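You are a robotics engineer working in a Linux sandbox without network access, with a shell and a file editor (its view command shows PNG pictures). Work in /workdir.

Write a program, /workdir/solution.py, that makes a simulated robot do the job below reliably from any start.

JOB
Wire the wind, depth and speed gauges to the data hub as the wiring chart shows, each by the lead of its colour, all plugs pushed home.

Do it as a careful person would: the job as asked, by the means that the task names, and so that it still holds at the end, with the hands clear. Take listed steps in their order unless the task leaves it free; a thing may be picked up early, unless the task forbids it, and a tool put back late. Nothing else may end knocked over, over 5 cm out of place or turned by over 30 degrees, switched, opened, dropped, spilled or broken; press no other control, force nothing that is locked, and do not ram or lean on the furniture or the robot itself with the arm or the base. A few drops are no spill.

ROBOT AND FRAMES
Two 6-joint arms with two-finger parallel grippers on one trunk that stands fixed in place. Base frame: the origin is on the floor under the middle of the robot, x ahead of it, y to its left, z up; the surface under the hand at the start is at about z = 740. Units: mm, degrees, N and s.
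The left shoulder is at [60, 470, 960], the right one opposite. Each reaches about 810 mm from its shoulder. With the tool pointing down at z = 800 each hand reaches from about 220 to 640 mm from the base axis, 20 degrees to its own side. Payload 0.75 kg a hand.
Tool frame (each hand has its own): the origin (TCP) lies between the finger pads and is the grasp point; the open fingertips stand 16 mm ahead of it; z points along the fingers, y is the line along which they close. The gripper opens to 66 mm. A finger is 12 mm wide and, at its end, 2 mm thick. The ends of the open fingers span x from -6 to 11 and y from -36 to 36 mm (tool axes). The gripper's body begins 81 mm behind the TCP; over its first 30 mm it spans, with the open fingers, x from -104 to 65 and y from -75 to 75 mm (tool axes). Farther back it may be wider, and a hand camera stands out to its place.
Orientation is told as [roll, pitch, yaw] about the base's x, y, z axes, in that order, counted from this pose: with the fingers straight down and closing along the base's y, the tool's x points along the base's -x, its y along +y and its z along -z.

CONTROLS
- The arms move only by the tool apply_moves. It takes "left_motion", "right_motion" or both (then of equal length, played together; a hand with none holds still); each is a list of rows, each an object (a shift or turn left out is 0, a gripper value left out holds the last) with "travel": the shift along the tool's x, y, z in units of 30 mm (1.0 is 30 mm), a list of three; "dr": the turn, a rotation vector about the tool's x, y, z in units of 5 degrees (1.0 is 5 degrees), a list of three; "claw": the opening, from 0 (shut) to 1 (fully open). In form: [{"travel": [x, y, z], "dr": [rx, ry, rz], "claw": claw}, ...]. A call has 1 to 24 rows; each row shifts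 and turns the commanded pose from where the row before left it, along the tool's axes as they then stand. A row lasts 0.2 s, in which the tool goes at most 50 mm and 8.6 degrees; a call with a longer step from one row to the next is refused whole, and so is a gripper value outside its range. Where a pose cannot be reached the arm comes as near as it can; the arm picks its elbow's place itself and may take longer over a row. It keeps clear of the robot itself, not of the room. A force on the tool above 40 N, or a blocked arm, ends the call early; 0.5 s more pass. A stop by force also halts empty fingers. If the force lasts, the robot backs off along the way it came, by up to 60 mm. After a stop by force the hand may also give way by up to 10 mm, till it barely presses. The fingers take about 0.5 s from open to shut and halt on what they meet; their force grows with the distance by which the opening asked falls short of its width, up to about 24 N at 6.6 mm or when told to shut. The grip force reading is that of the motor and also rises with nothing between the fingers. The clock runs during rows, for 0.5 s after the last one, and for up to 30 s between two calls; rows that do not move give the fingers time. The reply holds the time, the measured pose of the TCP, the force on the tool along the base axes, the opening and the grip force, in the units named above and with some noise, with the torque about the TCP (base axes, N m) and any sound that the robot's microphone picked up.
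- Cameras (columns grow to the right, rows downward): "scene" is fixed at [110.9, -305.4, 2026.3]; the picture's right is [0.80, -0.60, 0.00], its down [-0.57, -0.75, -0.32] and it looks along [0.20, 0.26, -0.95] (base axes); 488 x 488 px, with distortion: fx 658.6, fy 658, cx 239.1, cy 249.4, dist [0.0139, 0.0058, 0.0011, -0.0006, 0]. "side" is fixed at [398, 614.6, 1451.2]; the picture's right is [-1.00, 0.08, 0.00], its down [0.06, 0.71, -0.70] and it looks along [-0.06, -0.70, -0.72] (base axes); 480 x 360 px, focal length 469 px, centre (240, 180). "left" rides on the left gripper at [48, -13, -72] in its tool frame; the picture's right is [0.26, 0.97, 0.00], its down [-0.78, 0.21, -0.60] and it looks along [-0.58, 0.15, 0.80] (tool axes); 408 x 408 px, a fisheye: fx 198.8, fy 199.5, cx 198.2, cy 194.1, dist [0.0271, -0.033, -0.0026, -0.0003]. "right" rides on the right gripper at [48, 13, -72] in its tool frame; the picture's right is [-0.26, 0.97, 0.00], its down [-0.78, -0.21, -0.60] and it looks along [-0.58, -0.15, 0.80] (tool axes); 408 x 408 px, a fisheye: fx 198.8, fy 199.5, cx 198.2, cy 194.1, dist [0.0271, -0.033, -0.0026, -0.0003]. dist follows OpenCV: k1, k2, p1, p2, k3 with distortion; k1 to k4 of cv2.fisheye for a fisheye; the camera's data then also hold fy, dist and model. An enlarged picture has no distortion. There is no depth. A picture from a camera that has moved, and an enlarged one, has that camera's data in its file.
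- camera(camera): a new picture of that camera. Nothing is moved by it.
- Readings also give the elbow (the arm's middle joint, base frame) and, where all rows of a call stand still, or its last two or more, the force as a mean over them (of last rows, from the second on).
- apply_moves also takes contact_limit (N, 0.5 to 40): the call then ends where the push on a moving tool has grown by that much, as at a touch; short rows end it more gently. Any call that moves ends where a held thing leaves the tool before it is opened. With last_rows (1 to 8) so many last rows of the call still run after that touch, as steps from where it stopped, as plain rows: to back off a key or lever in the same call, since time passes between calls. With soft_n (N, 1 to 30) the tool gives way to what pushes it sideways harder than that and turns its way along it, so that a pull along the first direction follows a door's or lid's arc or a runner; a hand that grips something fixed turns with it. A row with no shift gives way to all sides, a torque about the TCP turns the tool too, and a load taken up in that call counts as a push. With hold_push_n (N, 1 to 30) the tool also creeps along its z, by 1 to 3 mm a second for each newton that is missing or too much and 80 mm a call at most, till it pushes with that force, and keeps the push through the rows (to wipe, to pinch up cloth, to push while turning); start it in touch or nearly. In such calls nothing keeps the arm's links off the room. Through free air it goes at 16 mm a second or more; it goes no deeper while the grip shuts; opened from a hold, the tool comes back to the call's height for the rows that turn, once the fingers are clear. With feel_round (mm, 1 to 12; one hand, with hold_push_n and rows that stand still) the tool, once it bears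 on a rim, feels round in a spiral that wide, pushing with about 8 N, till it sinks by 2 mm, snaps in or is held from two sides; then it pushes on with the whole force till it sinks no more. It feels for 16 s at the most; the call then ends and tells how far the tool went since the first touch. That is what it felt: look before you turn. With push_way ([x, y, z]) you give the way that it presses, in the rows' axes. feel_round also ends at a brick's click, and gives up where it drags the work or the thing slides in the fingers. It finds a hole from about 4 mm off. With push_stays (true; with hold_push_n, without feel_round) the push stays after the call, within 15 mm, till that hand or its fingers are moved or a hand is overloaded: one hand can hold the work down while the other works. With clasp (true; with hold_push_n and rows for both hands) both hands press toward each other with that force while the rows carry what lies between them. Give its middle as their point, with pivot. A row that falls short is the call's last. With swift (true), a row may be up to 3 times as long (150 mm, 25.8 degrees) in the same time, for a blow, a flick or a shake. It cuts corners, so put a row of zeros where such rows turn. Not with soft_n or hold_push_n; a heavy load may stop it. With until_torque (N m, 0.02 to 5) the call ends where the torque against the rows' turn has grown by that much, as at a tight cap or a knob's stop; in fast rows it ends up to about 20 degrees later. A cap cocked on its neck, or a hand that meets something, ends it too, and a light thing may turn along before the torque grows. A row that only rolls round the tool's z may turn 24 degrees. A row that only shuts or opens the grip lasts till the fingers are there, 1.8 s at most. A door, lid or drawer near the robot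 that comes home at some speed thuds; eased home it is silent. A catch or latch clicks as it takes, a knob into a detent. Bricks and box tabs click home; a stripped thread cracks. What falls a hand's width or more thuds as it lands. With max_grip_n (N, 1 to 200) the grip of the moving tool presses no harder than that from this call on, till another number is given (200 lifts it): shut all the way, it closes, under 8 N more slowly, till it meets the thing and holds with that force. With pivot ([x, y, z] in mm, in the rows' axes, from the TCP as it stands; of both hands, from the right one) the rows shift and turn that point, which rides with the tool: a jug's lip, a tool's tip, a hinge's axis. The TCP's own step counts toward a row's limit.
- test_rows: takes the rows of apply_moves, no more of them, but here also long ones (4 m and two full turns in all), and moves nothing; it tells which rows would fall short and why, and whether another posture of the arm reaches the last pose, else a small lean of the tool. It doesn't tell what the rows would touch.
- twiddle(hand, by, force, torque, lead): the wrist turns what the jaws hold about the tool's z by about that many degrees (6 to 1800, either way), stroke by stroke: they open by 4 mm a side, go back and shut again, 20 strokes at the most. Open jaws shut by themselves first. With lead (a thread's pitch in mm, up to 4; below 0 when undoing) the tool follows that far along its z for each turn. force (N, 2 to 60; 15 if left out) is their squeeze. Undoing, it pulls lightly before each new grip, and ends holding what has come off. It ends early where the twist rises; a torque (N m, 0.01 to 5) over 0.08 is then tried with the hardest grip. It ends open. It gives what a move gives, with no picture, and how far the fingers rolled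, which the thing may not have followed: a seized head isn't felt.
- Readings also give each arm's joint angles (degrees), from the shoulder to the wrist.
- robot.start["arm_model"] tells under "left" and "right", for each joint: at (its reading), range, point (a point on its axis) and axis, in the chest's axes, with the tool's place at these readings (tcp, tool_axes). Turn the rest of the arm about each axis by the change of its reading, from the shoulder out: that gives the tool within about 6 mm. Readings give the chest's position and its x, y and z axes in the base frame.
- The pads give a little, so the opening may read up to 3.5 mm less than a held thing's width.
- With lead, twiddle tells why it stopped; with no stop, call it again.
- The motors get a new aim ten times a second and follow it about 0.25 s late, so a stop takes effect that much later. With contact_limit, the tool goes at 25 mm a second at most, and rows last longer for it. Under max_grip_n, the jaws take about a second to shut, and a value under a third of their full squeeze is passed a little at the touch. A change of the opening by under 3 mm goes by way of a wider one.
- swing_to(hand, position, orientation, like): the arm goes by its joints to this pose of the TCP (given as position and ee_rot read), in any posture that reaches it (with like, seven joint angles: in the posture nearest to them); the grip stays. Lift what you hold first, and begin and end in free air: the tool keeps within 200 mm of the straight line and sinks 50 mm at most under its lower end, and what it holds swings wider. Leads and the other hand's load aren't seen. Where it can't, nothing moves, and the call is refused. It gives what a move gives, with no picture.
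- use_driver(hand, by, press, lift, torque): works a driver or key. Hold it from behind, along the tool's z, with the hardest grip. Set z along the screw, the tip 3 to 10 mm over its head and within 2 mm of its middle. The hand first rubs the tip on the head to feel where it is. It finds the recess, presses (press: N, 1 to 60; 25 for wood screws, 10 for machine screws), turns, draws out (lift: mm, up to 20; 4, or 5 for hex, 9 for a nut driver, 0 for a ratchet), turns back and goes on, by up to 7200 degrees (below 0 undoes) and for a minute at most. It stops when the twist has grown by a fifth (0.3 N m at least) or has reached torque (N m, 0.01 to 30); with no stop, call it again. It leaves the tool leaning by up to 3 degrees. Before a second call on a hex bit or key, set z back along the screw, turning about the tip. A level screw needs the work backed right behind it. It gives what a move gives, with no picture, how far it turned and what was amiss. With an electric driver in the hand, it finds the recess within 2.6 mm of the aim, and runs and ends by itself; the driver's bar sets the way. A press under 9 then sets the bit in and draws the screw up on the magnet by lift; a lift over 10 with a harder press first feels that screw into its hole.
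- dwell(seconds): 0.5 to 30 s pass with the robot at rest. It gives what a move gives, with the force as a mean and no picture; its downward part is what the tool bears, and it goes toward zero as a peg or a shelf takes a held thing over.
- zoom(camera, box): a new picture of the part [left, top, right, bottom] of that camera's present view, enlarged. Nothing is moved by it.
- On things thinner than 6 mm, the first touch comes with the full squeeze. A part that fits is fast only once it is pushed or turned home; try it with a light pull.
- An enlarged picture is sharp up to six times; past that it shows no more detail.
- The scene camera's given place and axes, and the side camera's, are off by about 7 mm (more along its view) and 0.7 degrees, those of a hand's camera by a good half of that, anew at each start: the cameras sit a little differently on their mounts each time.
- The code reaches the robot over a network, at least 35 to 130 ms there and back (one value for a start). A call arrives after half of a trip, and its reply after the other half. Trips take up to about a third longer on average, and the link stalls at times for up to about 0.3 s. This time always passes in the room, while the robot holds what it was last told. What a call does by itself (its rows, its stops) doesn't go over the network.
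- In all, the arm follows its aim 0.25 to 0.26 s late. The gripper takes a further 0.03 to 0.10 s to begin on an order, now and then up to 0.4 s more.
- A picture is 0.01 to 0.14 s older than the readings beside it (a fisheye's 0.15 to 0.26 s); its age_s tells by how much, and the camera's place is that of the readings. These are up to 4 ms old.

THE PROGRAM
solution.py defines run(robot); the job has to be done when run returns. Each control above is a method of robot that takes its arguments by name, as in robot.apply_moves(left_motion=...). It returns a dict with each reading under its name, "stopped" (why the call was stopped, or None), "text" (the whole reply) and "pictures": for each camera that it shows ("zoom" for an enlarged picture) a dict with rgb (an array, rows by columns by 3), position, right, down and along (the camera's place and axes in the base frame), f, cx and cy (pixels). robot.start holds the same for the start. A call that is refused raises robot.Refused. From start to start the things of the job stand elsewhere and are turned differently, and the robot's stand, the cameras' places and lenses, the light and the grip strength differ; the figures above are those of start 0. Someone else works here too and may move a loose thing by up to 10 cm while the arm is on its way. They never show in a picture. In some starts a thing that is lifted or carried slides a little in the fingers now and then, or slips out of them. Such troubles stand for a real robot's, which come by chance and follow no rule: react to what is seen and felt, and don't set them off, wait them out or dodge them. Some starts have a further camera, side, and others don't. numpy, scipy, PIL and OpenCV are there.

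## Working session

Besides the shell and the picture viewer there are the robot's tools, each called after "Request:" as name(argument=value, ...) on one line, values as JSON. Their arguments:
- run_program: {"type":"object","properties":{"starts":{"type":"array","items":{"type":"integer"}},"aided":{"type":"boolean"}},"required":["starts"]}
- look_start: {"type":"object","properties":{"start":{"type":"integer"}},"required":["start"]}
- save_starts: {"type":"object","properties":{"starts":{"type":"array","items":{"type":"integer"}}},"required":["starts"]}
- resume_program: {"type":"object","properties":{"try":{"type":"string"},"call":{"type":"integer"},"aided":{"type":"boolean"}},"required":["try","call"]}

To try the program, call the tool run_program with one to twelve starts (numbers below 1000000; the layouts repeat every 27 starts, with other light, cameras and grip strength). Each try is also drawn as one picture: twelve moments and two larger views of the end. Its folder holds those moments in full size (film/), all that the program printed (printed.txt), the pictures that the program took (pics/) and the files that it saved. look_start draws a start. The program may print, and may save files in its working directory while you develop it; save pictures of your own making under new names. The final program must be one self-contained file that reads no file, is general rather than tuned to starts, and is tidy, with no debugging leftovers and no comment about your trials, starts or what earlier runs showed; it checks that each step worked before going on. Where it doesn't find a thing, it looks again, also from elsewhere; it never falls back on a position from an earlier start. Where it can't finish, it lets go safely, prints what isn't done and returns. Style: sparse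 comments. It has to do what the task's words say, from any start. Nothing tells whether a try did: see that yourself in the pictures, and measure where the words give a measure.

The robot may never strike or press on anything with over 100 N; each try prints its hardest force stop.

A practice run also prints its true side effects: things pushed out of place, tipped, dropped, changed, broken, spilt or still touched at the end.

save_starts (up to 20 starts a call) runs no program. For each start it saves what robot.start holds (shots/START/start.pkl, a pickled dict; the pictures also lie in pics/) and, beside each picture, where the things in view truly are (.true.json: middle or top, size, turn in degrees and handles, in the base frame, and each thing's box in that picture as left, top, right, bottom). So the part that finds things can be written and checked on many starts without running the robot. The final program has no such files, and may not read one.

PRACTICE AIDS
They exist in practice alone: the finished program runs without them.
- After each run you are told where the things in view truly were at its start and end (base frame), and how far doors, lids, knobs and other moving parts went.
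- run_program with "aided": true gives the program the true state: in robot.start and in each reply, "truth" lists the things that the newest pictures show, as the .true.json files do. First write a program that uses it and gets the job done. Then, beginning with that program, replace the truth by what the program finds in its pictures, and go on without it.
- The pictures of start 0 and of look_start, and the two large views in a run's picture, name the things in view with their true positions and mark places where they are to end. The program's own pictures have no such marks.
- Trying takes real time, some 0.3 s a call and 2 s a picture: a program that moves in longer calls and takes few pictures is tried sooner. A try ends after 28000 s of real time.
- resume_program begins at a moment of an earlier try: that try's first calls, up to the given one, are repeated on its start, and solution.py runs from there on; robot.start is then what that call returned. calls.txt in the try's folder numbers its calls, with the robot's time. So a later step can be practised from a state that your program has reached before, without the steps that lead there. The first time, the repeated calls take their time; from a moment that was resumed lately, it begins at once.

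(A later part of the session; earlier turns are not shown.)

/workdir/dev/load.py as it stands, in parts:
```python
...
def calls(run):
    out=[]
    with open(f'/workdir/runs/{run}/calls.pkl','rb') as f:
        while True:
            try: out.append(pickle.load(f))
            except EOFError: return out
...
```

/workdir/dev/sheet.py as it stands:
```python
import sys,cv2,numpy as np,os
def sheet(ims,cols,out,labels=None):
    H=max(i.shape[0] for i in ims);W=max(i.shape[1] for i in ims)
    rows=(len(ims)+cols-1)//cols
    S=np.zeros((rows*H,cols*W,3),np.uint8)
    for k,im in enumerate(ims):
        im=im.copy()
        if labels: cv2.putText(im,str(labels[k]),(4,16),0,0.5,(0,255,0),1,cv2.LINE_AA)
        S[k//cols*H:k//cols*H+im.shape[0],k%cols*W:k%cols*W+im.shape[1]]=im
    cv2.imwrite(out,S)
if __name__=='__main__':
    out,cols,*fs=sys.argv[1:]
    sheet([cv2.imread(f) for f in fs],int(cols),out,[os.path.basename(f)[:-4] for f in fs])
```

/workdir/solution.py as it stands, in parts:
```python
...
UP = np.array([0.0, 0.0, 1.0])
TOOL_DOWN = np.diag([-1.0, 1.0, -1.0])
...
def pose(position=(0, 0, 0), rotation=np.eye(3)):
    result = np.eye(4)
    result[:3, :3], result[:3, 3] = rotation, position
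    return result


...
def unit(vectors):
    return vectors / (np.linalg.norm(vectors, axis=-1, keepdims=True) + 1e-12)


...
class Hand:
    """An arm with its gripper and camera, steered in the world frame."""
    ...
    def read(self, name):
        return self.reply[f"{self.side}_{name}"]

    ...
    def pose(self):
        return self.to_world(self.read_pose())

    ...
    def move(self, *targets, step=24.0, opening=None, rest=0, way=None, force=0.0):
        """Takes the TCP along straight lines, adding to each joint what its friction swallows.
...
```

```bash
cd /workdir && cat dev/p2_arm.py && cat dev/load.py && sed -n 285,375p dev/p3_job.py
```

```text
# ---------------------------------------------------------------- the arms

class Chain:
    """An arm's kinematics, in the frame of its readings."""

    def __init__(self, start, side):
        model = start["arm_model"][side]
        chest = pose(start["chest position"], np.array(start["chest axes"], float).T)
        self.joints = np.flatnonzero(np.linalg.norm(model["axis"], axis=1) > 0.5)
        self.home = np.array(model["at"], float)[self.joints]
        self.limits = np.array(model["range"], float)[self.joints].T
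        self.points = apply(chest, model["point"])[self.joints]
        self.axes = unit(np.array(model["axis"], float)[self.joints] @ chest[:3, :3].T)
        tool = Rotation.from_matrix(np.array(model["tool_axes"], float).T).as_matrix()
        self.tool = chest @ pose(model["tcp"], tool)

    def links(self, angles):
        """The joints' axes and points, and the tool's pose."""
        link, axes, points = np.eye(4), [], []
        for rotation, axis, point in zip(turn(self.axes * (angles - self.home)[:, None]), self.axes, self.points):
            axes.append(link[:3, :3] @ axis)
            points.append(apply(link, point))
            link = link @ pose(point - rotation @ point, rotation)
        return axes, points, link @ self.tool

    def forward(self, angles):
        """The tool's pose, and how it changes with each joint."""
        axes, points, tool = self.links(angles)
        return tool, np.hstack([np.radians(np.cross(axes, tool[:3, 3] - points)), axes]).T

    def solve(self, target, angles):
        """The joint angles for a pose, next to the given ones; None if it is out of reach."""
        for _ in range(25):
            tool, slopes = self.forward(angles)
            miss = np.append(target[:3, 3] - tool[:3, 3], turn_vector(target[:3, :3] @ tool[:3, :3].T))
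            if np.abs(miss).max() < 0.01:
                return angles
            step = np.linalg.solve(slopes.T @ slopes + 1e-3 * np.eye(6), slopes.T @ miss)
            angles = np.clip(angles + step * min(1, 25 / np.abs(step).max()), *self.limits)
        return None

    def stretch(self, target):
        """How far the wrist's middle lies from the shoulder for a pose."""
        return np.linalg.norm(apply(target @ inv(self.tool), self.points[4]) - self.points[1])

    def ease(self, target):
        """By how many degrees a pose keeps clear of joint limits, straight joints and the trunk."""
        angles = self.solve(target, self.home)
        if angles is None:
            return -90.0
        room = np.minimum(angles - self.limits[0], self.limits[1] - angles).min()
        elbow = np.linalg.norm(self.links(angles)[1][2][:2])
        return min(room - 4, angles[2] - 38, angles[4] - 20, (elbow - TRUNK_CLEARANCE) / 3)

    def stations(self, angles, targets):
        """The targets, with stations before each wide turn that take the wrist round the way its joint allows."""
        start = self.forward(angles)[0]
        for end in targets:
            if np.linalg.norm(turn_vector(start[:3, :3].T @ end[:3, :3])) > 135:
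                first, last = self.solve(start, angles), self.solve(end, self.home)
                for share in () if first is None or last is None else (1 / 3, 2 / 3):
                    rotation = self.forward(first + share * (last - first))[0][:3, :3]
                    yield pose((start + share * (end - start))[:3, 3], rotation)
            yield (start := end)


def straight_path(start, targets, step):
    for end in targets:
        shift, rotation = end[:3, 3] - start[:3, 3], turn_vector(start[:3, :3].T @ end[:3, :3])
        count = int(max(np.linalg.norm(shift) / step, np.linalg.norm(rotation) / min(step, 5.0))) + 1
        for share in np.arange(1, count + 1) / count:
            yield pose(start[:3, 3] + share * shift, start[:3, :3] @ turn(share * rotation))
        start = end


class Hand:
    """An arm with its gripper and camera, steered in the world frame."""

    def __init__(self, robot, side):
        self.robot, self.side = robot, side
        self.sign = 1 if side == "left" else -1
        self.chain = Chain(robot.start, side)
        self.reply = robot.start
        self.lens = robot.start["pictures"][side]
        self.mount = inv(self.read_pose()) @ View(self.lens).frame
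        self.mount_shift = np.zeros(3)
        self.tilt, self.shift = self.trusted = np.eye(3), np.zeros(3)
        self.slack, self.push, self.lag = np.zeros((3, 6))
        self.heard_snap = False

    def read(self, name):
        return self.reply[f"{self.side}_{name}"]

    def read_pose(self):
        rotation = Rotation.from_euler("xyz", self.read("ee_rot"), degrees=True).as_matrix()
        return pose(self.read("position"), rotation @ TOOL_DOWN)

    def to_world(self, reading):
        return pose(reading[:3, 3] + self.shift, self.tilt @ reading[:3, :3])

    def to_reading(self, world):
        return pose(world[:3, 3] - self.shift, self.tilt.T @ world[:3, :3])

    @property
    def pose(self):
        return self.to_world(self.read_pose())

    @property
    def width(self):
        return self.read("gripper_width")

    def ease(self, target):
        return self.chain.ease(self.to_reading(target))

    def wrist(self, target):
        return self.chain.solve(self.to_reading(target), self.chain.home)[-1]

    def near(self, target, margin):
        return self.chain.stretch(self.to_reading(target)) < 590 - margin

    def correct(self, change, views=()):
        """Takes in that the hand, and the views it has just taken, truly stand changed by this."""
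        reading, truly = self.read_pose(), change @ self.pose
        self.tilt, self.shift = truly[:3, :3] @ reading[:3, :3].T, truly[:3, 3] - reading[:3, 3]
        for view in views:
            view.frame = change @ view.frame

    def play(self, rows):
        for first in range(0, len(rows), 24):
            try:
                self.reply = self.robot.apply_moves(**{f"{self.side}_motion": rows[first:first + 24]})
            except self.robot.Refused as refusal:
                raise Trouble(f"a move was refused: {refusal}") from refusal
            self.heard_snap |= "snap" in self.reply["text"]
            if self.reply["stopped"]:
                self.slack, self.push, self.lag = np.zeros((3, 6))
                raise Trouble(f"the {self.side} hand was stopped: {self.reply['stopped']}")

    def angles(self):
        angles = self.chain.solve(self.read_pose(), np.array(self.read("joint angles"))[self.chain.joints])
        if angles is None:
            raise Trouble(f"the {self.side} arm is at the end of its reach")
        return angles

    def move(self, *targets, step=24.0, opening=None, rest=0, way=None, force=0.0):
        """Takes the TCP along straight lines, adding to each joint what its friction swallows.

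        way is a direction in which the hand may meet something, and force a further push in it.
        The joints' aims then stay ahead of the hand, and the next free move takes that back.
        """
        angles, slack, before = self.angles(), self.slack, self.push + self.lag
        aim = self.chain.forward(angles + slack + before)[0]
        push, lag = np.zeros((2, 6))
        if way is not None:
            slopes = self.chain.forward(angles)[1]
            push = force * way @ slopes[:3] / JOINT_STIFFNESS
            lag = self.lag - np.linalg.solve(slopes, np.append(way * (way @ slopes[:3] @ self.lag), np.zeros(3)))
        stations = self.chain.stations(angles, map(self.to_reading, targets))
        places = list(straight_path(self.read_pose(), stations, step))
        rows = []
        for count, place in enumerate(places, 1):
            wanted = self.chain.solve(place, angles)
            if wanted is None:
                raise Trouble(f"the way is out of the {self.side} arm's reach")
            moving = np.abs(wanted - angles) > JOINT_GRAIN
            slack = np.where(moving, np.sign(wanted - angles) * JOINT_PLAY, slack)
            angles = np.where(moving, wanted, angles)
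            lead = before + (push + lag - before) * count / len(places)
            for goal in straight_path(aim, [self.chain.forward(angles + slack + lead)[0]], 45.0):
                change = inv(aim) @ goal
                rows.append({"travel": (change[:3, 3] / 30).tolist(), "dr": (turn_vector(change[:3, :3]) / 5).tolist()})
                aim = goal
        if opening is not None:
            rows[0]["claw"] = opening / FULL_OPENING
        self.slack, self.push, self.lag = slack, push, lag
        self.play(rows + [{"travel": [0, 0, 0]}] * rest)
        if way is not None:
            self.lag = lag + angles - self.angles()
        elif np.linalg.norm(self.pose[:3, 3] - targets[-1][:3, 3]) > 35:
            raise Trouble(f"the {self.side} hand fell short")

    def grip(self, opening):
        self.play([{"claw": opening / FULL_OPENING}])

    def retreat(self):
        """Lets go and draws the hand up and toward its shoulder, whatever its posture."""
        self.grip(APPROACH_OPENING)
        now = self.read_pose()
        way = unit(unit(self.chain.points[1] - now[:3, 3]) + 2 * UP)
        self.play([{"travel": (0.5 * way @ now[:3, :3]).tolist()}] * 5)

    def view(self, data):
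        reading = View(data).frame @ inv(self.mount)
        return View(data, self.to_world(reading) @ pose(self.mount_shift) @ inv(reading))

    def look(self):
        return self.view(self.robot.camera(camera=self.side)["pictures"][self.side])

    def zoom(self, box):
        return self.view(self.robot.zoom(camera=self.side, box=box)["pictures"]["zoom"])

    def box(self, points):
        """The part of the camera's picture that holds the points."""
        whole = View(self.lens)
        whole.frame = self.pose @ pose(self.mount_shift) @ self.mount
        return whole.box(points)

    def find_fingertips(self, stations):
        """Finds how the camera sits on the hand, from the open fingertips: dark at every station."""
        across = np.array([0, self.width / 2, 0])
        box = self.box(apply(self.pose, cube(FINGERTIP, [12, 58, 8])))
        brightness = 0
        for station in stations:
            self.move(station, rest=2)
            view = self.zoom(box)
            brightness = np.maximum(brightness, cv2.GaussianBlur(view.rgb.max(2), (0, 0), 1.0))
        view.frame = self.mount
        pixels = np.argwhere(brightness < 0.6 * np.percentile(brightness, 70))[:, ::-1]
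        rays = []
        for side in (across, -across):
            root, end = view.project(FINGERTIP + side + [[0, 0, -22] + 0.25 * side, [0, 0, 0]])
            near = pixels[np.linalg.norm(pixels - end, axis=1) < 1.5 * np.linalg.norm(root - end)]
            if not len(near):
                return False
            rays.append(view.ray(near[(near @ (end - root)).argmax()]))
        depths = np.linalg.lstsq(np.stack([rays[0], -rays[1]], 1), 2 * across, rcond=None)[0]
        seen = view.eye + depths[:, None] * rays
        shift = FINGERTIP - seen.mean(0)
        if np.linalg.norm(shift) > 30 or np.abs(seen[0] - seen[1] - 2 * across).max() > 1.8:
            return False
        self.mount_shift = shift
        return True

    def panorama(self):
        """The camera's picture at three times its size, its half beyond the fingers made sharp tile by tile."""
        view = self.look()
        tile = np.array(view.rgb.shape[1::-1]) // 4
        view.rgb = cv2.resize(np.float32(view.rgb), None, fx=3, fy=3)
        view.focal, view.centre = 3 * view.focal, 3 * view.centre + 1
        for corner in list(np.ndindex(4, 2)) * tile:
            part = self.zoom([*corner.tolist(), *(corner + tile).tolist()])
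            pixels = 3 * corner + np.indices(3 * tile).T
            colours, seen = part.sample(view.eye + 500 * view.ray(pixels))
            at = tuple(pixels[seen].T[::-1])
            lit = view.rgb[at].max(1) > 20
            view.rgb[at] = colours[seen] * (view.rgb[at][lit].sum() / (colours[seen][lit].sum() + 1))
        return view

    def look_down(self, panel):
        """A sharp picture from high up, set right by the displays in it."""
        view = self.panorama()
        rough, eye = spot_panel(view, panel, (70, 70), lean=50), pose(view.eye)
        if rough is None:
            raise Trouble(f"the {self.side} hand doesn't see the gauges")
        skew = Rotation.align_vectors(*(unit(apply(frame, DISPLAYS) - view.eye) for frame in (rough, panel)))[0]
        rough = eye @ pose(rotation=skew.as_matrix()) @ inv(eye) @ panel
        seen, share = fit_displays([view], rough, eye, [6, 6, 6, 2, 2, 2])
        if share < 0.7:
            raise Trouble(f"the {self.side} hand doesn't see the gauges clearly")
        view.frame = panel @ inv(seen) @ view.frame
        return view

    def find_sockets(self, panel, view):
        """Corrects the hand's pose, however far off, by the rings in its view; tells whether it could."""
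        seen = match_rings(view, panel)
        if seen is None:
            return False
        self.correct(panel @ inv(seen), [view])
        shares = self.sight_panel(panel, [view], (3, 2, 1, 1), [8, 8, 8, 3, 3, 3])
        self.trusted = self.tilt, self.shift
        return sum(share > 0.6 for share in shares.values()) >= 3

    def fit_panel(self, guess, views, reaches, spread=SIGHT_SPREAD):
        """The panel's pose in the hand's views, and how well each ring showed."""
        pictures = [(view, paleness(view.rgb)) for view in views]
        seen, marks = fit_shape(guess, pose(self.pose[:3, 3]), spread, pictures, panel_outline, reaches, 15)
        return seen, ring_shares(marks)

    def sight_panel(self, panel, views, reaches, spread=SIGHT_SPREAD):
        """Corrects the hand's pose a little by the panel's edges in its views; tells how well each ring showed."""
        seen, shares = self.fit_panel(panel, views, reaches, spread)
        if max(shares.values()) > 0.3:
            self.correct(panel @ inv(seen), views)
        return shares

    def sight_ring(self, panel, views, y):
        """Corrects the hand's pose by one socket's ring, sought round its place; tells whether it showed."""
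        best, needed = None, 0.35
        for up, aside in product((0, 5, -5), (0, 5, -5, 10, -10)):
            if needed < 0.85:
                seen, shares = self.fit_panel(panel @ pose([0, aside, up]), views, (6, 4, 2, 1, 1))
                if shares[y] > needed:
                    best, needed = seen, shares[y] + 0.15
        if best is not None:
            self.correct(panel @ inv(best), views)
        return best is not None
import pickle,glob,os,sys
import numpy as np
np.set_printoptions(suppress=True,linewidth=220,precision=2)
def calls(run):
    out=[]
    with open(f'/workdir/runs/{run}/calls.pkl','rb') as f:
        while True:
            try: out.append(pickle.load(f))
            except EOFError: return out
def lib(*parts):
    ns={}
    exec(''.join(open(f'/workdir/dev/{p}.py').read() for p in ('p1_core','p2_arm')+parts),ns); return ns
        half = CABLE_HALF if behind else PLUG_HALF
        zone, beside = apply(place, FINGER_ZONE), np.abs(FINGER_ZONE[:, 1]) - half
        met = self.top.at(self.top.others(colour), zone) | self.top.at(self.top.masks[colour], zone) & (beside > 7)
        room = np.sort(np.append(beside[met], [10] * 4))[3]
        x, y, _ = self.local(zone).T
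        under = any(np.any((x > -60) & (np.abs(y - taken) < 14)) for taken in self.gaps)
        cost = 2 * max(8 - room, 0) + 20 * np.clip(3.5 - room, 0, 5) + 250 * under
        cost += 30 + 0.12 * behind if behind else 0
        return Handle(cost, place, behind, 2 * (half + np.clip(room - 1.5, 3, 6)))

    def handles(self, colour, plug):
        """Where to grip a plug or its cable, the best first."""
        handles = [self.handle(colour, plug, 0.0)]
        for count, point in list(enumerate(self.top.follow(colour, plug), 1))[2:52:2]:
            behind = count * CABLE_STEP + GRIP_X - SLEEVE_END[0]
            handles.append(self.handle(colour, point @ pose([-GRIP_X, 0, 0]), behind))
        return sorted(handles, key=lambda handle: handle.cost)

    def swept(self, colours):
        """What lies inside these leads' loose loops, as a picture; it would be dragged along."""
        picture = np.zeros(self.top.source.shape, np.uint8)
        for colour in colours:
            points = [point[:3, 3] for plug in self.loose[colour] for point in [plug] + self.top.follow(colour, plug)]
            if points:
                cv2.fillConvexPoly(picture, cv2.convexHull(self.top.cells(np.array(points))[:, ::-1].copy()), 1)
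        return picture

    def shove(self, colour, plug, partner, middles):
        """How far a lead's loop would push other plugs toward the counter's edge, with its plug put at these places."""
        end, ends = self.local(middle_of(partner)), self.local(np.vstack([middle_of(plug), middles]))
        bights = (ends[:, 0] + end[0]) / 2 - loop_depth(np.linalg.norm(ends - end, axis=1))
        pushed = np.zeros(len(middles))
        for other in [other for name in COLOURS if name != colour for other in self.loose[name]]:
            x, y, _ = self.local(middle_of(other))
            behind = np.abs(2 * y - ends[1:, 1] - end[1]) < np.abs(ends[1:, 1] - end[1]) + 60
            pushed += behind * np.maximum(bights[0] - bights[1:] - max(x - self.edge - 70, 0), 0)
        return pushed

    def resting_places(self, colour, plug, handle):
        """Places on the counter where a plug could be put down, as (cost, pose), the best first."""
        taken = cv2.morphologyEx(np.uint8(self.top.masks[colour]), cv2.MORPH_OPEN, np.ones((7, 7))) > 0
        taken &= np.linalg.norm(self.top.grid - middle_of(plug), axis=2) > 22
        room = cv2.distanceTransform(np.uint8(~(taken | self.top.others(colour))), cv2.DIST_L2, 5) * self.top.CELL
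        earlier = self.order[:self.order.index(colour)]

        # A plug drawn by its cable trails, and so points back to where it lay.
        x, y, heading = np.mgrid[-280:-69:10, -265:201:15, -90:91:181 if handle.behind else 15].reshape(3, -1)
        middles = apply(self.panel, np.stack([x, y, np.full(len(x), LYING)], 1))
        back = middle_of(plug) - middles
        heading = np.degrees(np.arctan2(back[:, 1], back[:, 0])) if handle.behind else heading + heading_of(self.panel)
        ways = turn(np.outer(heading, UP))[:, :, 0]
        tails = middles - max(handle.behind, 60) * ways
        spines = middles[:, None] + ways[:, None] * np.array([22, 7, -3, -13, -28])[:, None]
        travel, turning = np.linalg.norm(back, axis=1), np.abs(wrap(heading - heading_of(handle.pose)))

        cost = -np.minimum((self.top.at(room, spines) + [15, 0, 0, 0, 10]).min(1), 35)
        cost += 0.04 * travel + 0.06 * np.abs(heading) + 0.04 * turning
        cost += 1.5 * np.maximum(50 - self.clearance(earlier, middles), 0)
        cost += 40 * self.top.at(self.swept(earlier), spines).max(1)
        cost += 2 * np.maximum(self.edge + 35 - x, 0) + np.maximum(self.edge + 15 - self.local(tails)[:, 0], 0)
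        for bight in self.top.follow(colour, plug)[:45][-1:]:
            cost += 25 * (1 - (unit(middles - bight[:3, 3]) * ways).sum(1))
        for partner in self.anchors(colour) + [other for other in self.loose[colour] if other is not plug]:
            cost += 0.12 * np.maximum(200 - np.linalg.norm(middles - middle_of(partner), axis=1), 0)
            cost += 2 * self.shove(colour, plug, partner, middles)
        for anchor in self.anchors(colour):
            taut = np.linalg.norm(tails - apply(anchor, SLEEVE_END), axis=1) + max(handle.behind, 60) + 30
            cost += 5 * np.maximum(taut - CABLE_LENGTH, 0)
        for used in self.rests[colour]:
            cost += 40 * (np.linalg.norm(middles - middle_of(used), axis=1) < 45)
        if handle.behind:
            cost += 2 * np.maximum(70 - travel, 0) + 0.5 * np.maximum(turning - 50, 0)
        return [(cost[k], lying_plug(middles[k], heading[k])) for k in cost.argsort()[:2500]]

    def relay(self, colour, plug, handle, givers, takers, urgent, limit):
        """The best hand, grip and place for putting a plug down, if it can be where a taker reaches it."""
        best = (100 + limit, None)
        for cost, place in self.resting_places(colour, plug, handle) if givers else []:
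            if cost >= best[0]:
                break
            # A cable that hangs over the edge swings a freed plug round toward the panel.
            swung = lying_plug(middle_of(place), heading_of(place) / 3)
            if not all(any(self.fits(hand, lie @ grip, 6) for hand, grip in takers) for lie in (place, swung)):
                cost += 150 if urgent else 25
            goal = place @ pose([-handle.behind, 0, 0])
            for hand, grip in givers if cost < best[0] else []:
                if (hand.near(raised(goal @ grip, 65), 0) and self.fits(hand, goal @ grip, 1)
                        and abs(hand.wrist(goal @ grip) - hand.wrist(handle.pose @ grip)) < 170):
                    best = (cost, Plan(hand, handle, grip, goal))
                    break
        return best[1]
```

```bash
cd /workdir && sed -n '620,632p' runs/033_start207/calls.txt | cut -c1-400; ls runs/033_start207 runs/033_start207/dbg | head -40
```

```text
620 816.0 s apply_moves
621 818.8 s apply_moves
622 821.0 s apply_moves
623 822.1 s apply_moves
624 823.0 s apply_moves
625 824.8 s apply_moves
626 826.6 s apply_moves
627 827.8 s apply_moves
628 828.7 s apply_moves
629 829.4 s apply_moves
630 831.2 s apply_moves
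631 836.0 s apply_moves
632 840.1 s apply_moves
runs/033_start207:
calls.pkl
calls.txt
dbg
film
film.png
log.txt
pics
printed.txt
solution.py
start.pkl

runs/033_start207/dbg:
005_001_display0.jpg
005_001_display1.jpg
014_002_panel0.jpg
024_003_panel0.jpg
035_004_display0.jpg
046_005_display0.jpg
057_006_display0.jpg
062_013_plug0.jpg
084_014_display0.jpg
095_015_display0.jpg
100_022_plug0.jpg
121_023_display0.jpg
132_024_display0.jpg
137_031_plug0.jpg
145_032_plug0.jpg
145_033_panel0.jpg
145_033_panel1.jpg
148_048_plug0.jpg
148_049_panel0.jpg
148_049_panel1.jpg
170_050_display0.jpg
181_051_display0.jpg
187_058_plug0.jpg
195_059_plug0.jpg
195_072_panel0.jpg
195_072_panel1.jpg
198_073_plug0.jpg
```

```bash
cd /workdir && cat > tmp/q1.py <<'E'
import sys; sys.path.insert(0,'dev')
from load import *
for run,a,b in (('033_start207',620,632),('033_start126',606,618)):
    C=calls(run)
    for k in range(a,b):
        c=C[k]
        if k==a: print(type(c), c.keys() if isinstance(c,dict) else [type(x) for x in c])
        name,args,r=(c['name'],c['args'],c['reply']) if isinstance(c,dict) else c[:3]
        rows=args.get('left_motion') or args.get('right_motion')
        print(k+1,name,list(args)[:1],len(rows) if rows else None,r.get('left_position'),r.get('left_ee_rot'),r.get('left_ft_force'),r.get('left_gripper_width'),r.get('left_joint angles'),r.get('right_position'),r.get('stopped'))
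E
python3 tmp/q1.py
```

```text
<class 'tuple'> [<class 'str'>, <class 'dict'>, <class 'dict'>]
621 apply_moves ['left_motion'] 11 [509.0, 60.3, 789.1] [0.0, -13.6, 1.4] [-14.3, 9.3, 6.6] 15.0 [45.6, 58.4, 0.0, 47.7, -10.9, 64.9, 50.8] [334.4, -457.1, 1021.3] None
622 apply_moves ['left_motion'] 8 [513.7, 60.6, 788.4] [-0.8, -14.2, 1.5] [-7.0, 0.0, 5.6] 15.0 [45.2, 58.4, 0.0, 47.9, -10.8, 63.7, 50.5] [334.4, -457.1, 1021.3] None
623 apply_moves ['left_motion'] 3 [513.5, 60.8, 788.7] [-0.7, -14.0, 1.6] [-19.3, 16.2, 5.1] 15.0 [45.2, 58.6, 0.0, 47.5, -10.6, 64.2, 50.4] [334.5, -457.1, 1021.3] None
624 apply_moves ['left_motion'] 1 [513.6, 60.7, 788.7] [-0.7, -13.9, 1.6] [-20.2, 16.5, 6.6] 15.0 [45.2, 58.7, 0.0, 47.3, -10.6, 64.4, 50.4] [334.5, -457.1, 1021.3] None
625 apply_moves ['left_motion'] 1 [512.3, 58.9, 788.4] [-0.8, -13.9, 1.6] [4.3, -5.4, 0.2] 27.2 [45.4, 58.7, 0.0, 47.4, -10.6, 64.2, 50.7] [334.5, -457.1, 1021.3] None
626 apply_moves ['left_motion'] 6 [509.2, 61.7, 829.5] [0.0, -13.0, 1.7] [-1.2, -0.2, -7.9] 27.5 [45.4, 55.5, 0.0, 45.4, -10.1, 70.4, 49.7] [334.5, -457.1, 1021.3] None
627 apply_moves ['left_motion'] 23 [501.9, 75.8, 823.2] [2.1, -11.3, 0.5] [-4.5, 4.0, -0.6] 27.5 [44.9, 53.9, 0.0, 49.6, -10.1, 70.4, 48.4] [334.5, -457.1, 1021.3] stopped in row 3 (left hand): the force on the tool passed its limit at 40 N (the readings are from after the stop); the commanded pose is now the measured one
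628 apply_moves ['left_motion'] 1 [502.0, 75.4, 823.4] [2.1, -11.3, 0.4] [-3.7, 4.0, -1.0] 27.5 [44.9, 53.9, 0.0, 49.6, -10.1, 70.4, 48.4] [334.5, -457.1, 1021.3] None
629 apply_moves ['left_motion'] 1 [502.1, 75.3, 823.5] [2.1, -11.4, 0.4] [-4.2, 3.7, -0.4] 27.5 [45.0, 53.9, 0.0, 49.6, -10.1, 70.3, 48.4] [334.5, -457.1, 1021.2] None
630 apply_moves ['left_motion'] 6 [502.3, 75.1, 874.0] [2.1, -11.2, 0.5] [1.3, -1.1, -4.4] 27.9 [44.9, 51.5, 0.0, 44.3, -9.7, 78.0, 47.2] [334.5, -457.1, 1021.2] None
631 apply_moves ['left_motion'] 21 [343.8, 494.9, 1022.6] [-0.4, -0.1, 1.9] [4.2, 0.4, -0.9] 27.9 [-5.4, -13.5, 0.0, 111.8, 0.4, 81.6, -3.6] [334.5, -457.1, 1021.2] None
632 apply_moves ['left_motion'] 18 [231.8, 189.1, 1135.9] [10.4, -27.8, -16.1] [-1.7, 5.3, -4.6] 7.5 [75.8, -10.7, 0.0, 92.3, -29.2, 93.0, 59.3] [334.5, -457.2, 1021.2] None
<class 'tuple'> [<class 'str'>, <class 'dict'>, <class 'dict'>]
607 apply_moves ['left_motion'] 6 [511.5, 59.9, 791.8] [0.4, -14.3, 0.4] [-19.0, 7.5, -2.5] 14.7 [45.7, 58.4, 0.0, 47.4, -11.6, 65.0, 50.1] [345.5, -460.2, 1020.7] None
608 apply_moves ['left_motion'] 5 [513.8, 60.1, 794.5] [0.1, -14.3, 0.7] [-25.0, 10.3, -4.5] 14.7 [45.5, 58.5, 0.0, 46.6, -11.3, 65.5, 50.0] [345.5, -460.2, 1020.7] None
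609 apply_moves ['left_motion'] 4 [513.4, 61.0, 794.8] [0.3, -14.2, 0.5] [-6.3, 5.7, 2.7] 14.7 [45.4, 58.4, 0.0, 46.8, -11.4, 65.5, 49.8] [345.5, -460.2, 1020.6] None
610 apply_moves ['left_motion'] 1 [513.4, 61.0, 794.8] [0.3, -14.3, 0.5] [-7.9, 5.6, 2.9] 14.7 [45.4, 58.4, 0.0, 46.8, -11.4, 65.5, 49.8] [345.5, -460.2, 1020.6] None
611 apply_moves ['left_motion'] 1 [512.4, 59.9, 794.7] [0.2, -14.2, 0.5] [5.4, -5.3, 0.3] 27.4 [45.5, 58.3, 0.0, 46.9, -11.3, 65.5, 49.9] [345.5, -460.2, 1020.6] None
612 apply_moves ['left_motion'] 6 [508.5, 63.4, 832.6] [1.5, -12.7, 0.6] [-2.8, -0.7, -8.8] 27.6 [45.5, 56.0, 0.0, 43.8, -10.6, 72.7, 48.8] [345.5, -460.2, 1020.6] None
613 apply_moves ['left_motion'] 22 [506.1, 73.6, 825.0] [3.2, -11.5, 0.0] [-6.4, 7.1, -0.9] 27.6 [45.1, 55.8, 0.0, 45.5, -10.8, 73.1, 48.0] [345.5, -460.2, 1020.6] stopped in row 3 (left hand): the force on the tool passed its limit at 40 N (the readings are from after the stop); the commanded pose is now the measured one
614 apply_moves ['left_motion'] 1 [505.4, 71.4, 826.2] [3.1, -11.6, -0.2] [-8.4, 8.4, 0.2] 27.6 [45.3, 55.8, 0.0, 45.3, -10.8, 73.1, 48.0] [345.5, -460.2, 1020.6] None
615 apply_moves ['left_motion'] 1 [505.4, 71.3, 826.3] [3.0, -11.6, -0.2] [-8.3, 8.2, 0.2] 27.6 [45.3, 55.8, 0.0, 45.3, -10.8, 73.1, 48.0] [345.5, -460.2, 1020.6] None
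616 apply_moves ['left_motion'] 6 [504.6, 71.1, 872.2] [3.2, -11.3, -0.1] [1.4, -1.3, -4.9] 27.6 [45.3, 54.0, 0.0, 40.0, -10.4, 80.6, 46.7] [345.5, -460.2, 1020.6] None
617 apply_moves ['left_motion'] 21 [355.7, 486.6, 1023.0] [0.0, 0.4, 1.8] [4.1, 0.6, -1.1] 27.6 [-3.2, -11.1, 0.0, 109.4, 0.0, 82.1, -1.4] [345.5, -460.1, 1020.6] None
618 apply_moves ['left_motion'] 18 [233.0, 187.8, 1132.7] [11.2, -27.1, -15.6] [-1.0, 5.6, -4.9] 7.6 [75.5, -9.7, 0.0, 91.7, -29.0, 93.8, 59.6] [345.5, -460.1, 1020.6] None
```

```bash
cd /workdir && cat dev/build.py && cat > dev/t_stop.py <<'E'

def run(robot):
    hand = Hand(robot, "left")
    def P(p, r): return pose(p, Rotation.from_euler("xyz", r, degrees=True).as_matrix() @ TOOL_DOWN)
    rest = pose([340, 490, 1020], TOOL_DOWN)
    def show(tag): print(tag, hand.read("position"), hand.read("ft_force"), hand.read("joint angles"), hand.reply["stopped"])
    for dz, step in ((0, 24), (0, 12), (0, 24), (0, 16), (30, 24)):
        hand.move(P([480, 59, 900], [-0.8, -13.9, 1.6]), P([512.3, 58.9, 860], [-0.8, -13.9, 1.6]), opening=27)
        hand.move(P([512.3 - dz * 0.2, 58.9, 795 + dz], [-0.8, -13.9, 1.6]), step=6, rest=2); show("low")
        hand.move(pose([-3, 3, 45]) @ hand.pose, step=10); show("up")
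        rise = 70
        try:
            hand.move(pose(rise * (UP + 0.5 * unit(rest[:3, 3] - hand.pose[:3, 3]) * [1, 1, 0])) @ hand.pose, step=step)
        except Trouble as t:
            print("TROUBLE", dz, step)
        show(f"after {dz} {step}")
E
python3 dev/build.py t_stop && tail -5 solution.py
```

```text
import sys
parts = ['p1_core', 'p2_arm'] + sys.argv[1:]
open('/workdir/solution.py', 'w').write(''.join(open(f'/workdir/dev/{p}.py').read() for p in parts))
compile(open('/workdir/solution.py').read(), 'solution.py', 'exec')
        try:
            hand.move(pose(rise * (UP + 0.5 * unit(rest[:3, 3] - hand.pose[:3, 3]) * [1, 1, 0])) @ hand.pose, step=step)
        except Trouble as t:
            print("TROUBLE", dz, step)
        show(f"after {dz} {step}")
```

Request:
run_program(starts=[207])

```text
start 207: the program ran to its end; ended at 41 s after 20 calls; force stops 0; side effects: none; picture: runs/034_start207/film.png
truly, at the start (base frame, mm): yellow lead middle [311.0, 229.0, 743.0]; yellow plug middle [442.0, 229.0, 748.0], turned -123.0 degrees; yellow plug middle [389.0, 149.0, 748.0], turned -123.0 degrees; red lead middle [306.0, -48.0, 743.0]; red plug middle [388.0, 43.0, 748.0], turned -65.0 degrees; red plug middle [429.0, -44.0, 748.0], turned -65.0 degrees; blue lead middle [299.0, -131.0, 745.0]; blue plug middle [416.0, -92.0, 748.0], turned -93.0 degrees; blue plug middle [408.0, -187.0, 748.0], turned -96.0 degrees; red t-shirt middle [365.0, -409.0, 767.0], its own corners (two of the hem, then the upper outer ends) [[393.0, -422.0, 746.0], [404.0, -399.0, 746.0], [354.0, -317.0, 745.0], [458.0, -484.0, 745.0]], the middle of its top edge [351.0, -452.0, 745.0], 25% lying open; scrap tray middle [320.0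, 335.0, 752.0], turned -90.0 degrees; washing basket middle [488.0, -398.0, 765.0], turned -90.0 degrees; new filter element middle [500.0, 328.0, 776.0], turned -90.0 degrees; yellow t-shirt middle [593.0, -391.0, 778.0], its own corners (two of the hem, then the upper outer ends) [[610.0, -369.0, 745.0], [602.0, -421.0, 746.0], [630.0, -474.0, 745.0], [543.0, -344.0, 745.0]], the middle of its top edge [596.0, -421.0, 811.0], 18% lying open
truly, at the end (base frame, mm): yellow lead middle [311.0, 229.0, 743.0]; yellow plug middle [442.0, 229.0, 748.0], turned -123.0 degrees; yellow plug middle [389.0, 149.0, 748.0], turned -123.0 degrees; red lead middle [306.0, -48.0, 743.0]; red plug middle [388.0, 43.0, 748.0], turned -65.0 degrees; red plug middle [429.0, -44.0, 748.0], turned -65.0 degrees; blue lead middle [299.0, -131.0, 745.0]; blue plug middle [416.0, -92.0, 748.0], turned -93.0 degrees; blue plug middle [408.0, -187.0, 748.0], turned -96.0 degrees; wiring chart middle [719.0, 12.0, 873.0], turned -89.0 degrees; new filter element middle [500.0, 328.0, 776.0], turned -90.0 degrees; scrap tray middle [320.0, 335.0, 752.0], turned -90.0 degrees; red t-shirt middle [365.0, -409.0, 767.0], its own corners (two of the hem, then the upper outer ends) [[393.0, -422.0, 746.0], [404.0, -399.0, 746.0], [354.0, -317.0, 745.0], [458.0, -484.0, 745.0]], the middle of its top edge [351.0, -452.0, 745.0], 25% lying open; washing basket middle [488.0, -398.0, 765.0], turned -90.0 degrees; yellow t-shirt middle [593.0, -391.0, 778.0], its own corners (two of the hem, then the upper outer ends) [[610.0, -369.0, 745.0], [602.0, -421.0, 746.0], [630.0, -474.0, 745.0], [543.0, -344.0, 745.0]], the middle of its top edge [596.0, -421.0, 811.0], 18% lying open
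low [513.4, 56.9, 794.8] [-5.3, 4.0, 3.0] [45.3, 58.8, 0.0, 45.7, -10.1, 65.7, 49.9] None
up [510.5, 61.5, 835.2] [1.8, -2.2, -4.5] [45.3, 54.6, 0.0, 46.1, -10.1, 69.8, 49.1] None
after 0 24 [497.7, 91.6, 907.8] [4.9, -4.4, -3.2] [44.1, 42.0, 0.0, 55.9, -9.8, 71.8, 47.5] None
low [514.2, 56.1, 797.1] [2.0, -2.2, 2.3] [45.3, 58.6, 0.0, 45.8, -10.1, 65.4, 50.0] None
up [511.7, 59.6, 838.2] [6.6, -5.6, -3.5] [45.3, 54.4, 0.0, 46.0, -10.0, 69.4, 49.1] None
after 0 12 [499.3, 89.4, 909.8] [10.5, -10.2, -0.1] [44.0, 42.4, 0.0, 54.7, -9.6, 72.4, 47.1] None
low [514.3, 56.0, 796.1] [0.8, -1.0, 3.9] [45.3, 58.8, 0.0, 45.6, -10.1, 65.5, 50.2] None
up [511.9, 59.0, 838.3] [10.4, -9.7, -2.7] [45.3, 54.2, 0.0, 46.4, -10.0, 68.9, 49.6] None
after 0 24 [498.4, 89.1, 908.0] [9.7, -9.6, -2.2] [44.1, 42.3, 0.0, 55.5, -9.6, 71.8, 47.7] None
low [513.9, 56.4, 795.6] [-2.0, 1.9, 1.6] [45.4, 59.1, 0.0, 45.0, -10.3, 66.2, 50.3] None
up [510.8, 60.9, 835.3] [1.3, -1.7, -5.3] [45.4, 54.8, 0.0, 45.7, -10.4, 70.0, 49.7] None
after 0 16 [498.1, 90.7, 907.7] [5.6, -6.3, -1.3] [44.1, 42.0, 0.0, 56.0, -9.9, 71.7, 47.9] None
low [508.1, 57.5, 826.7] [0.6, 0.1, 2.5] [45.7, 54.8, 0.0, 47.5, -10.3, 67.7, 50.1] None
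up [503.4, 61.9, 865.3] [1.5, -0.8, -5.1] [45.7, 51.0, 0.0, 47.4, -9.9, 71.9, 49.4] None
after 30 24 [493.0, 92.5, 939.3] [9.8, -11.3, 0.6] [44.3, 39.6, 0.0, 54.2, -9.6, 75.5, 47.3] None
```

```bash
cd /workdir && ls runs/033_start207/pics | tail -50 | head -30; ls runs/033_start207/film; ls runs/033_start207/dbg | tail -20
```

```text
648_zoom.json
648_zoom.png
652_left.json
652_left.png
654_zoom.json
654_zoom.png
661_left.json
661_left.png
662_zoom.json
662_zoom.png
664_left.json
664_left.png
665_zoom.json
665_zoom.png
681_left.json
681_left.png
682_zoom.json
682_zoom.png
683_zoom.json
683_zoom.png
684_zoom.json
684_zoom.png
685_zoom.json
685_zoom.png
686_zoom.json
686_zoom.png
687_zoom.json
687_zoom.png
688_zoom.json
688_zoom.png
00_0s.png
01_28s.png
02_69s.png
03_105s.png
04_143s.png
05_185s.png
06_269s.png
07_339s.png
08_429s.png
09_537s.png
10_748s.png
11_854s.png
618_365_plug0.jpg
618_378_panel0.jpg
618_378_panel1.jpg
641_379_display0.jpg
652_380_display0.jpg
top058.png
top096.png
top133.png
top182.png
top255.png
top292.png
top339.png
top384.png
top421.png
top460.png
top496.png
top545.png
top567.png
top603.png
top653.png
```

View /workdir/runs/033_start207/film.png

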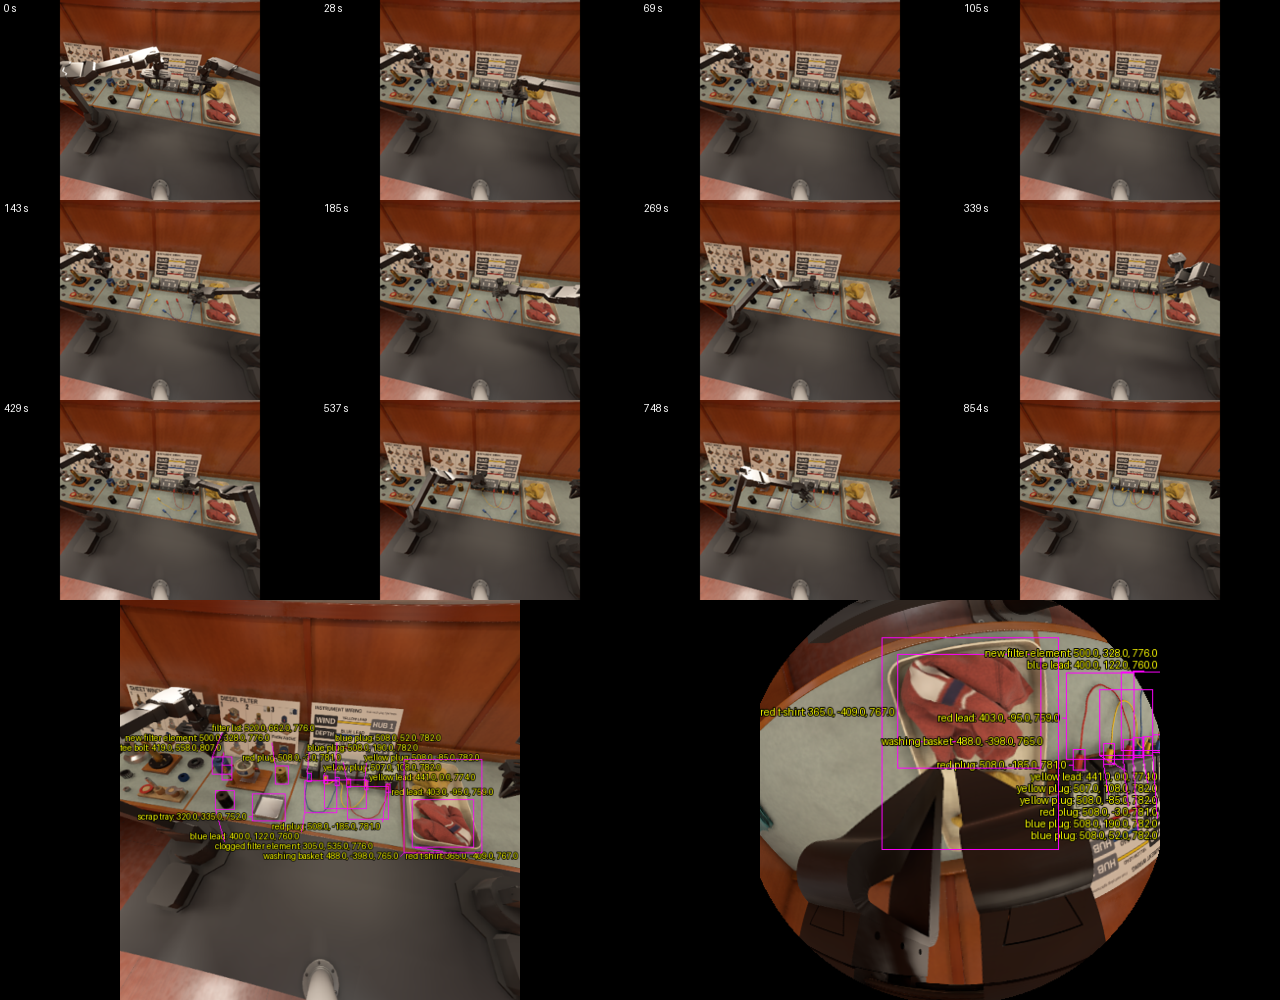

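```bash
cd /workdir/runs/033_start207 && python3 ../../dev/sheet.py ../../tmp/s.png 3 dbg/top567.png dbg/top603.png dbg/top653.png pics/652_left.png pics/661_left.png pics/664_left.png && python3 -c "
from PIL import Image; print(Image.open('../../tmp/s.png').size)"
```

```text
(1656, 816)
```

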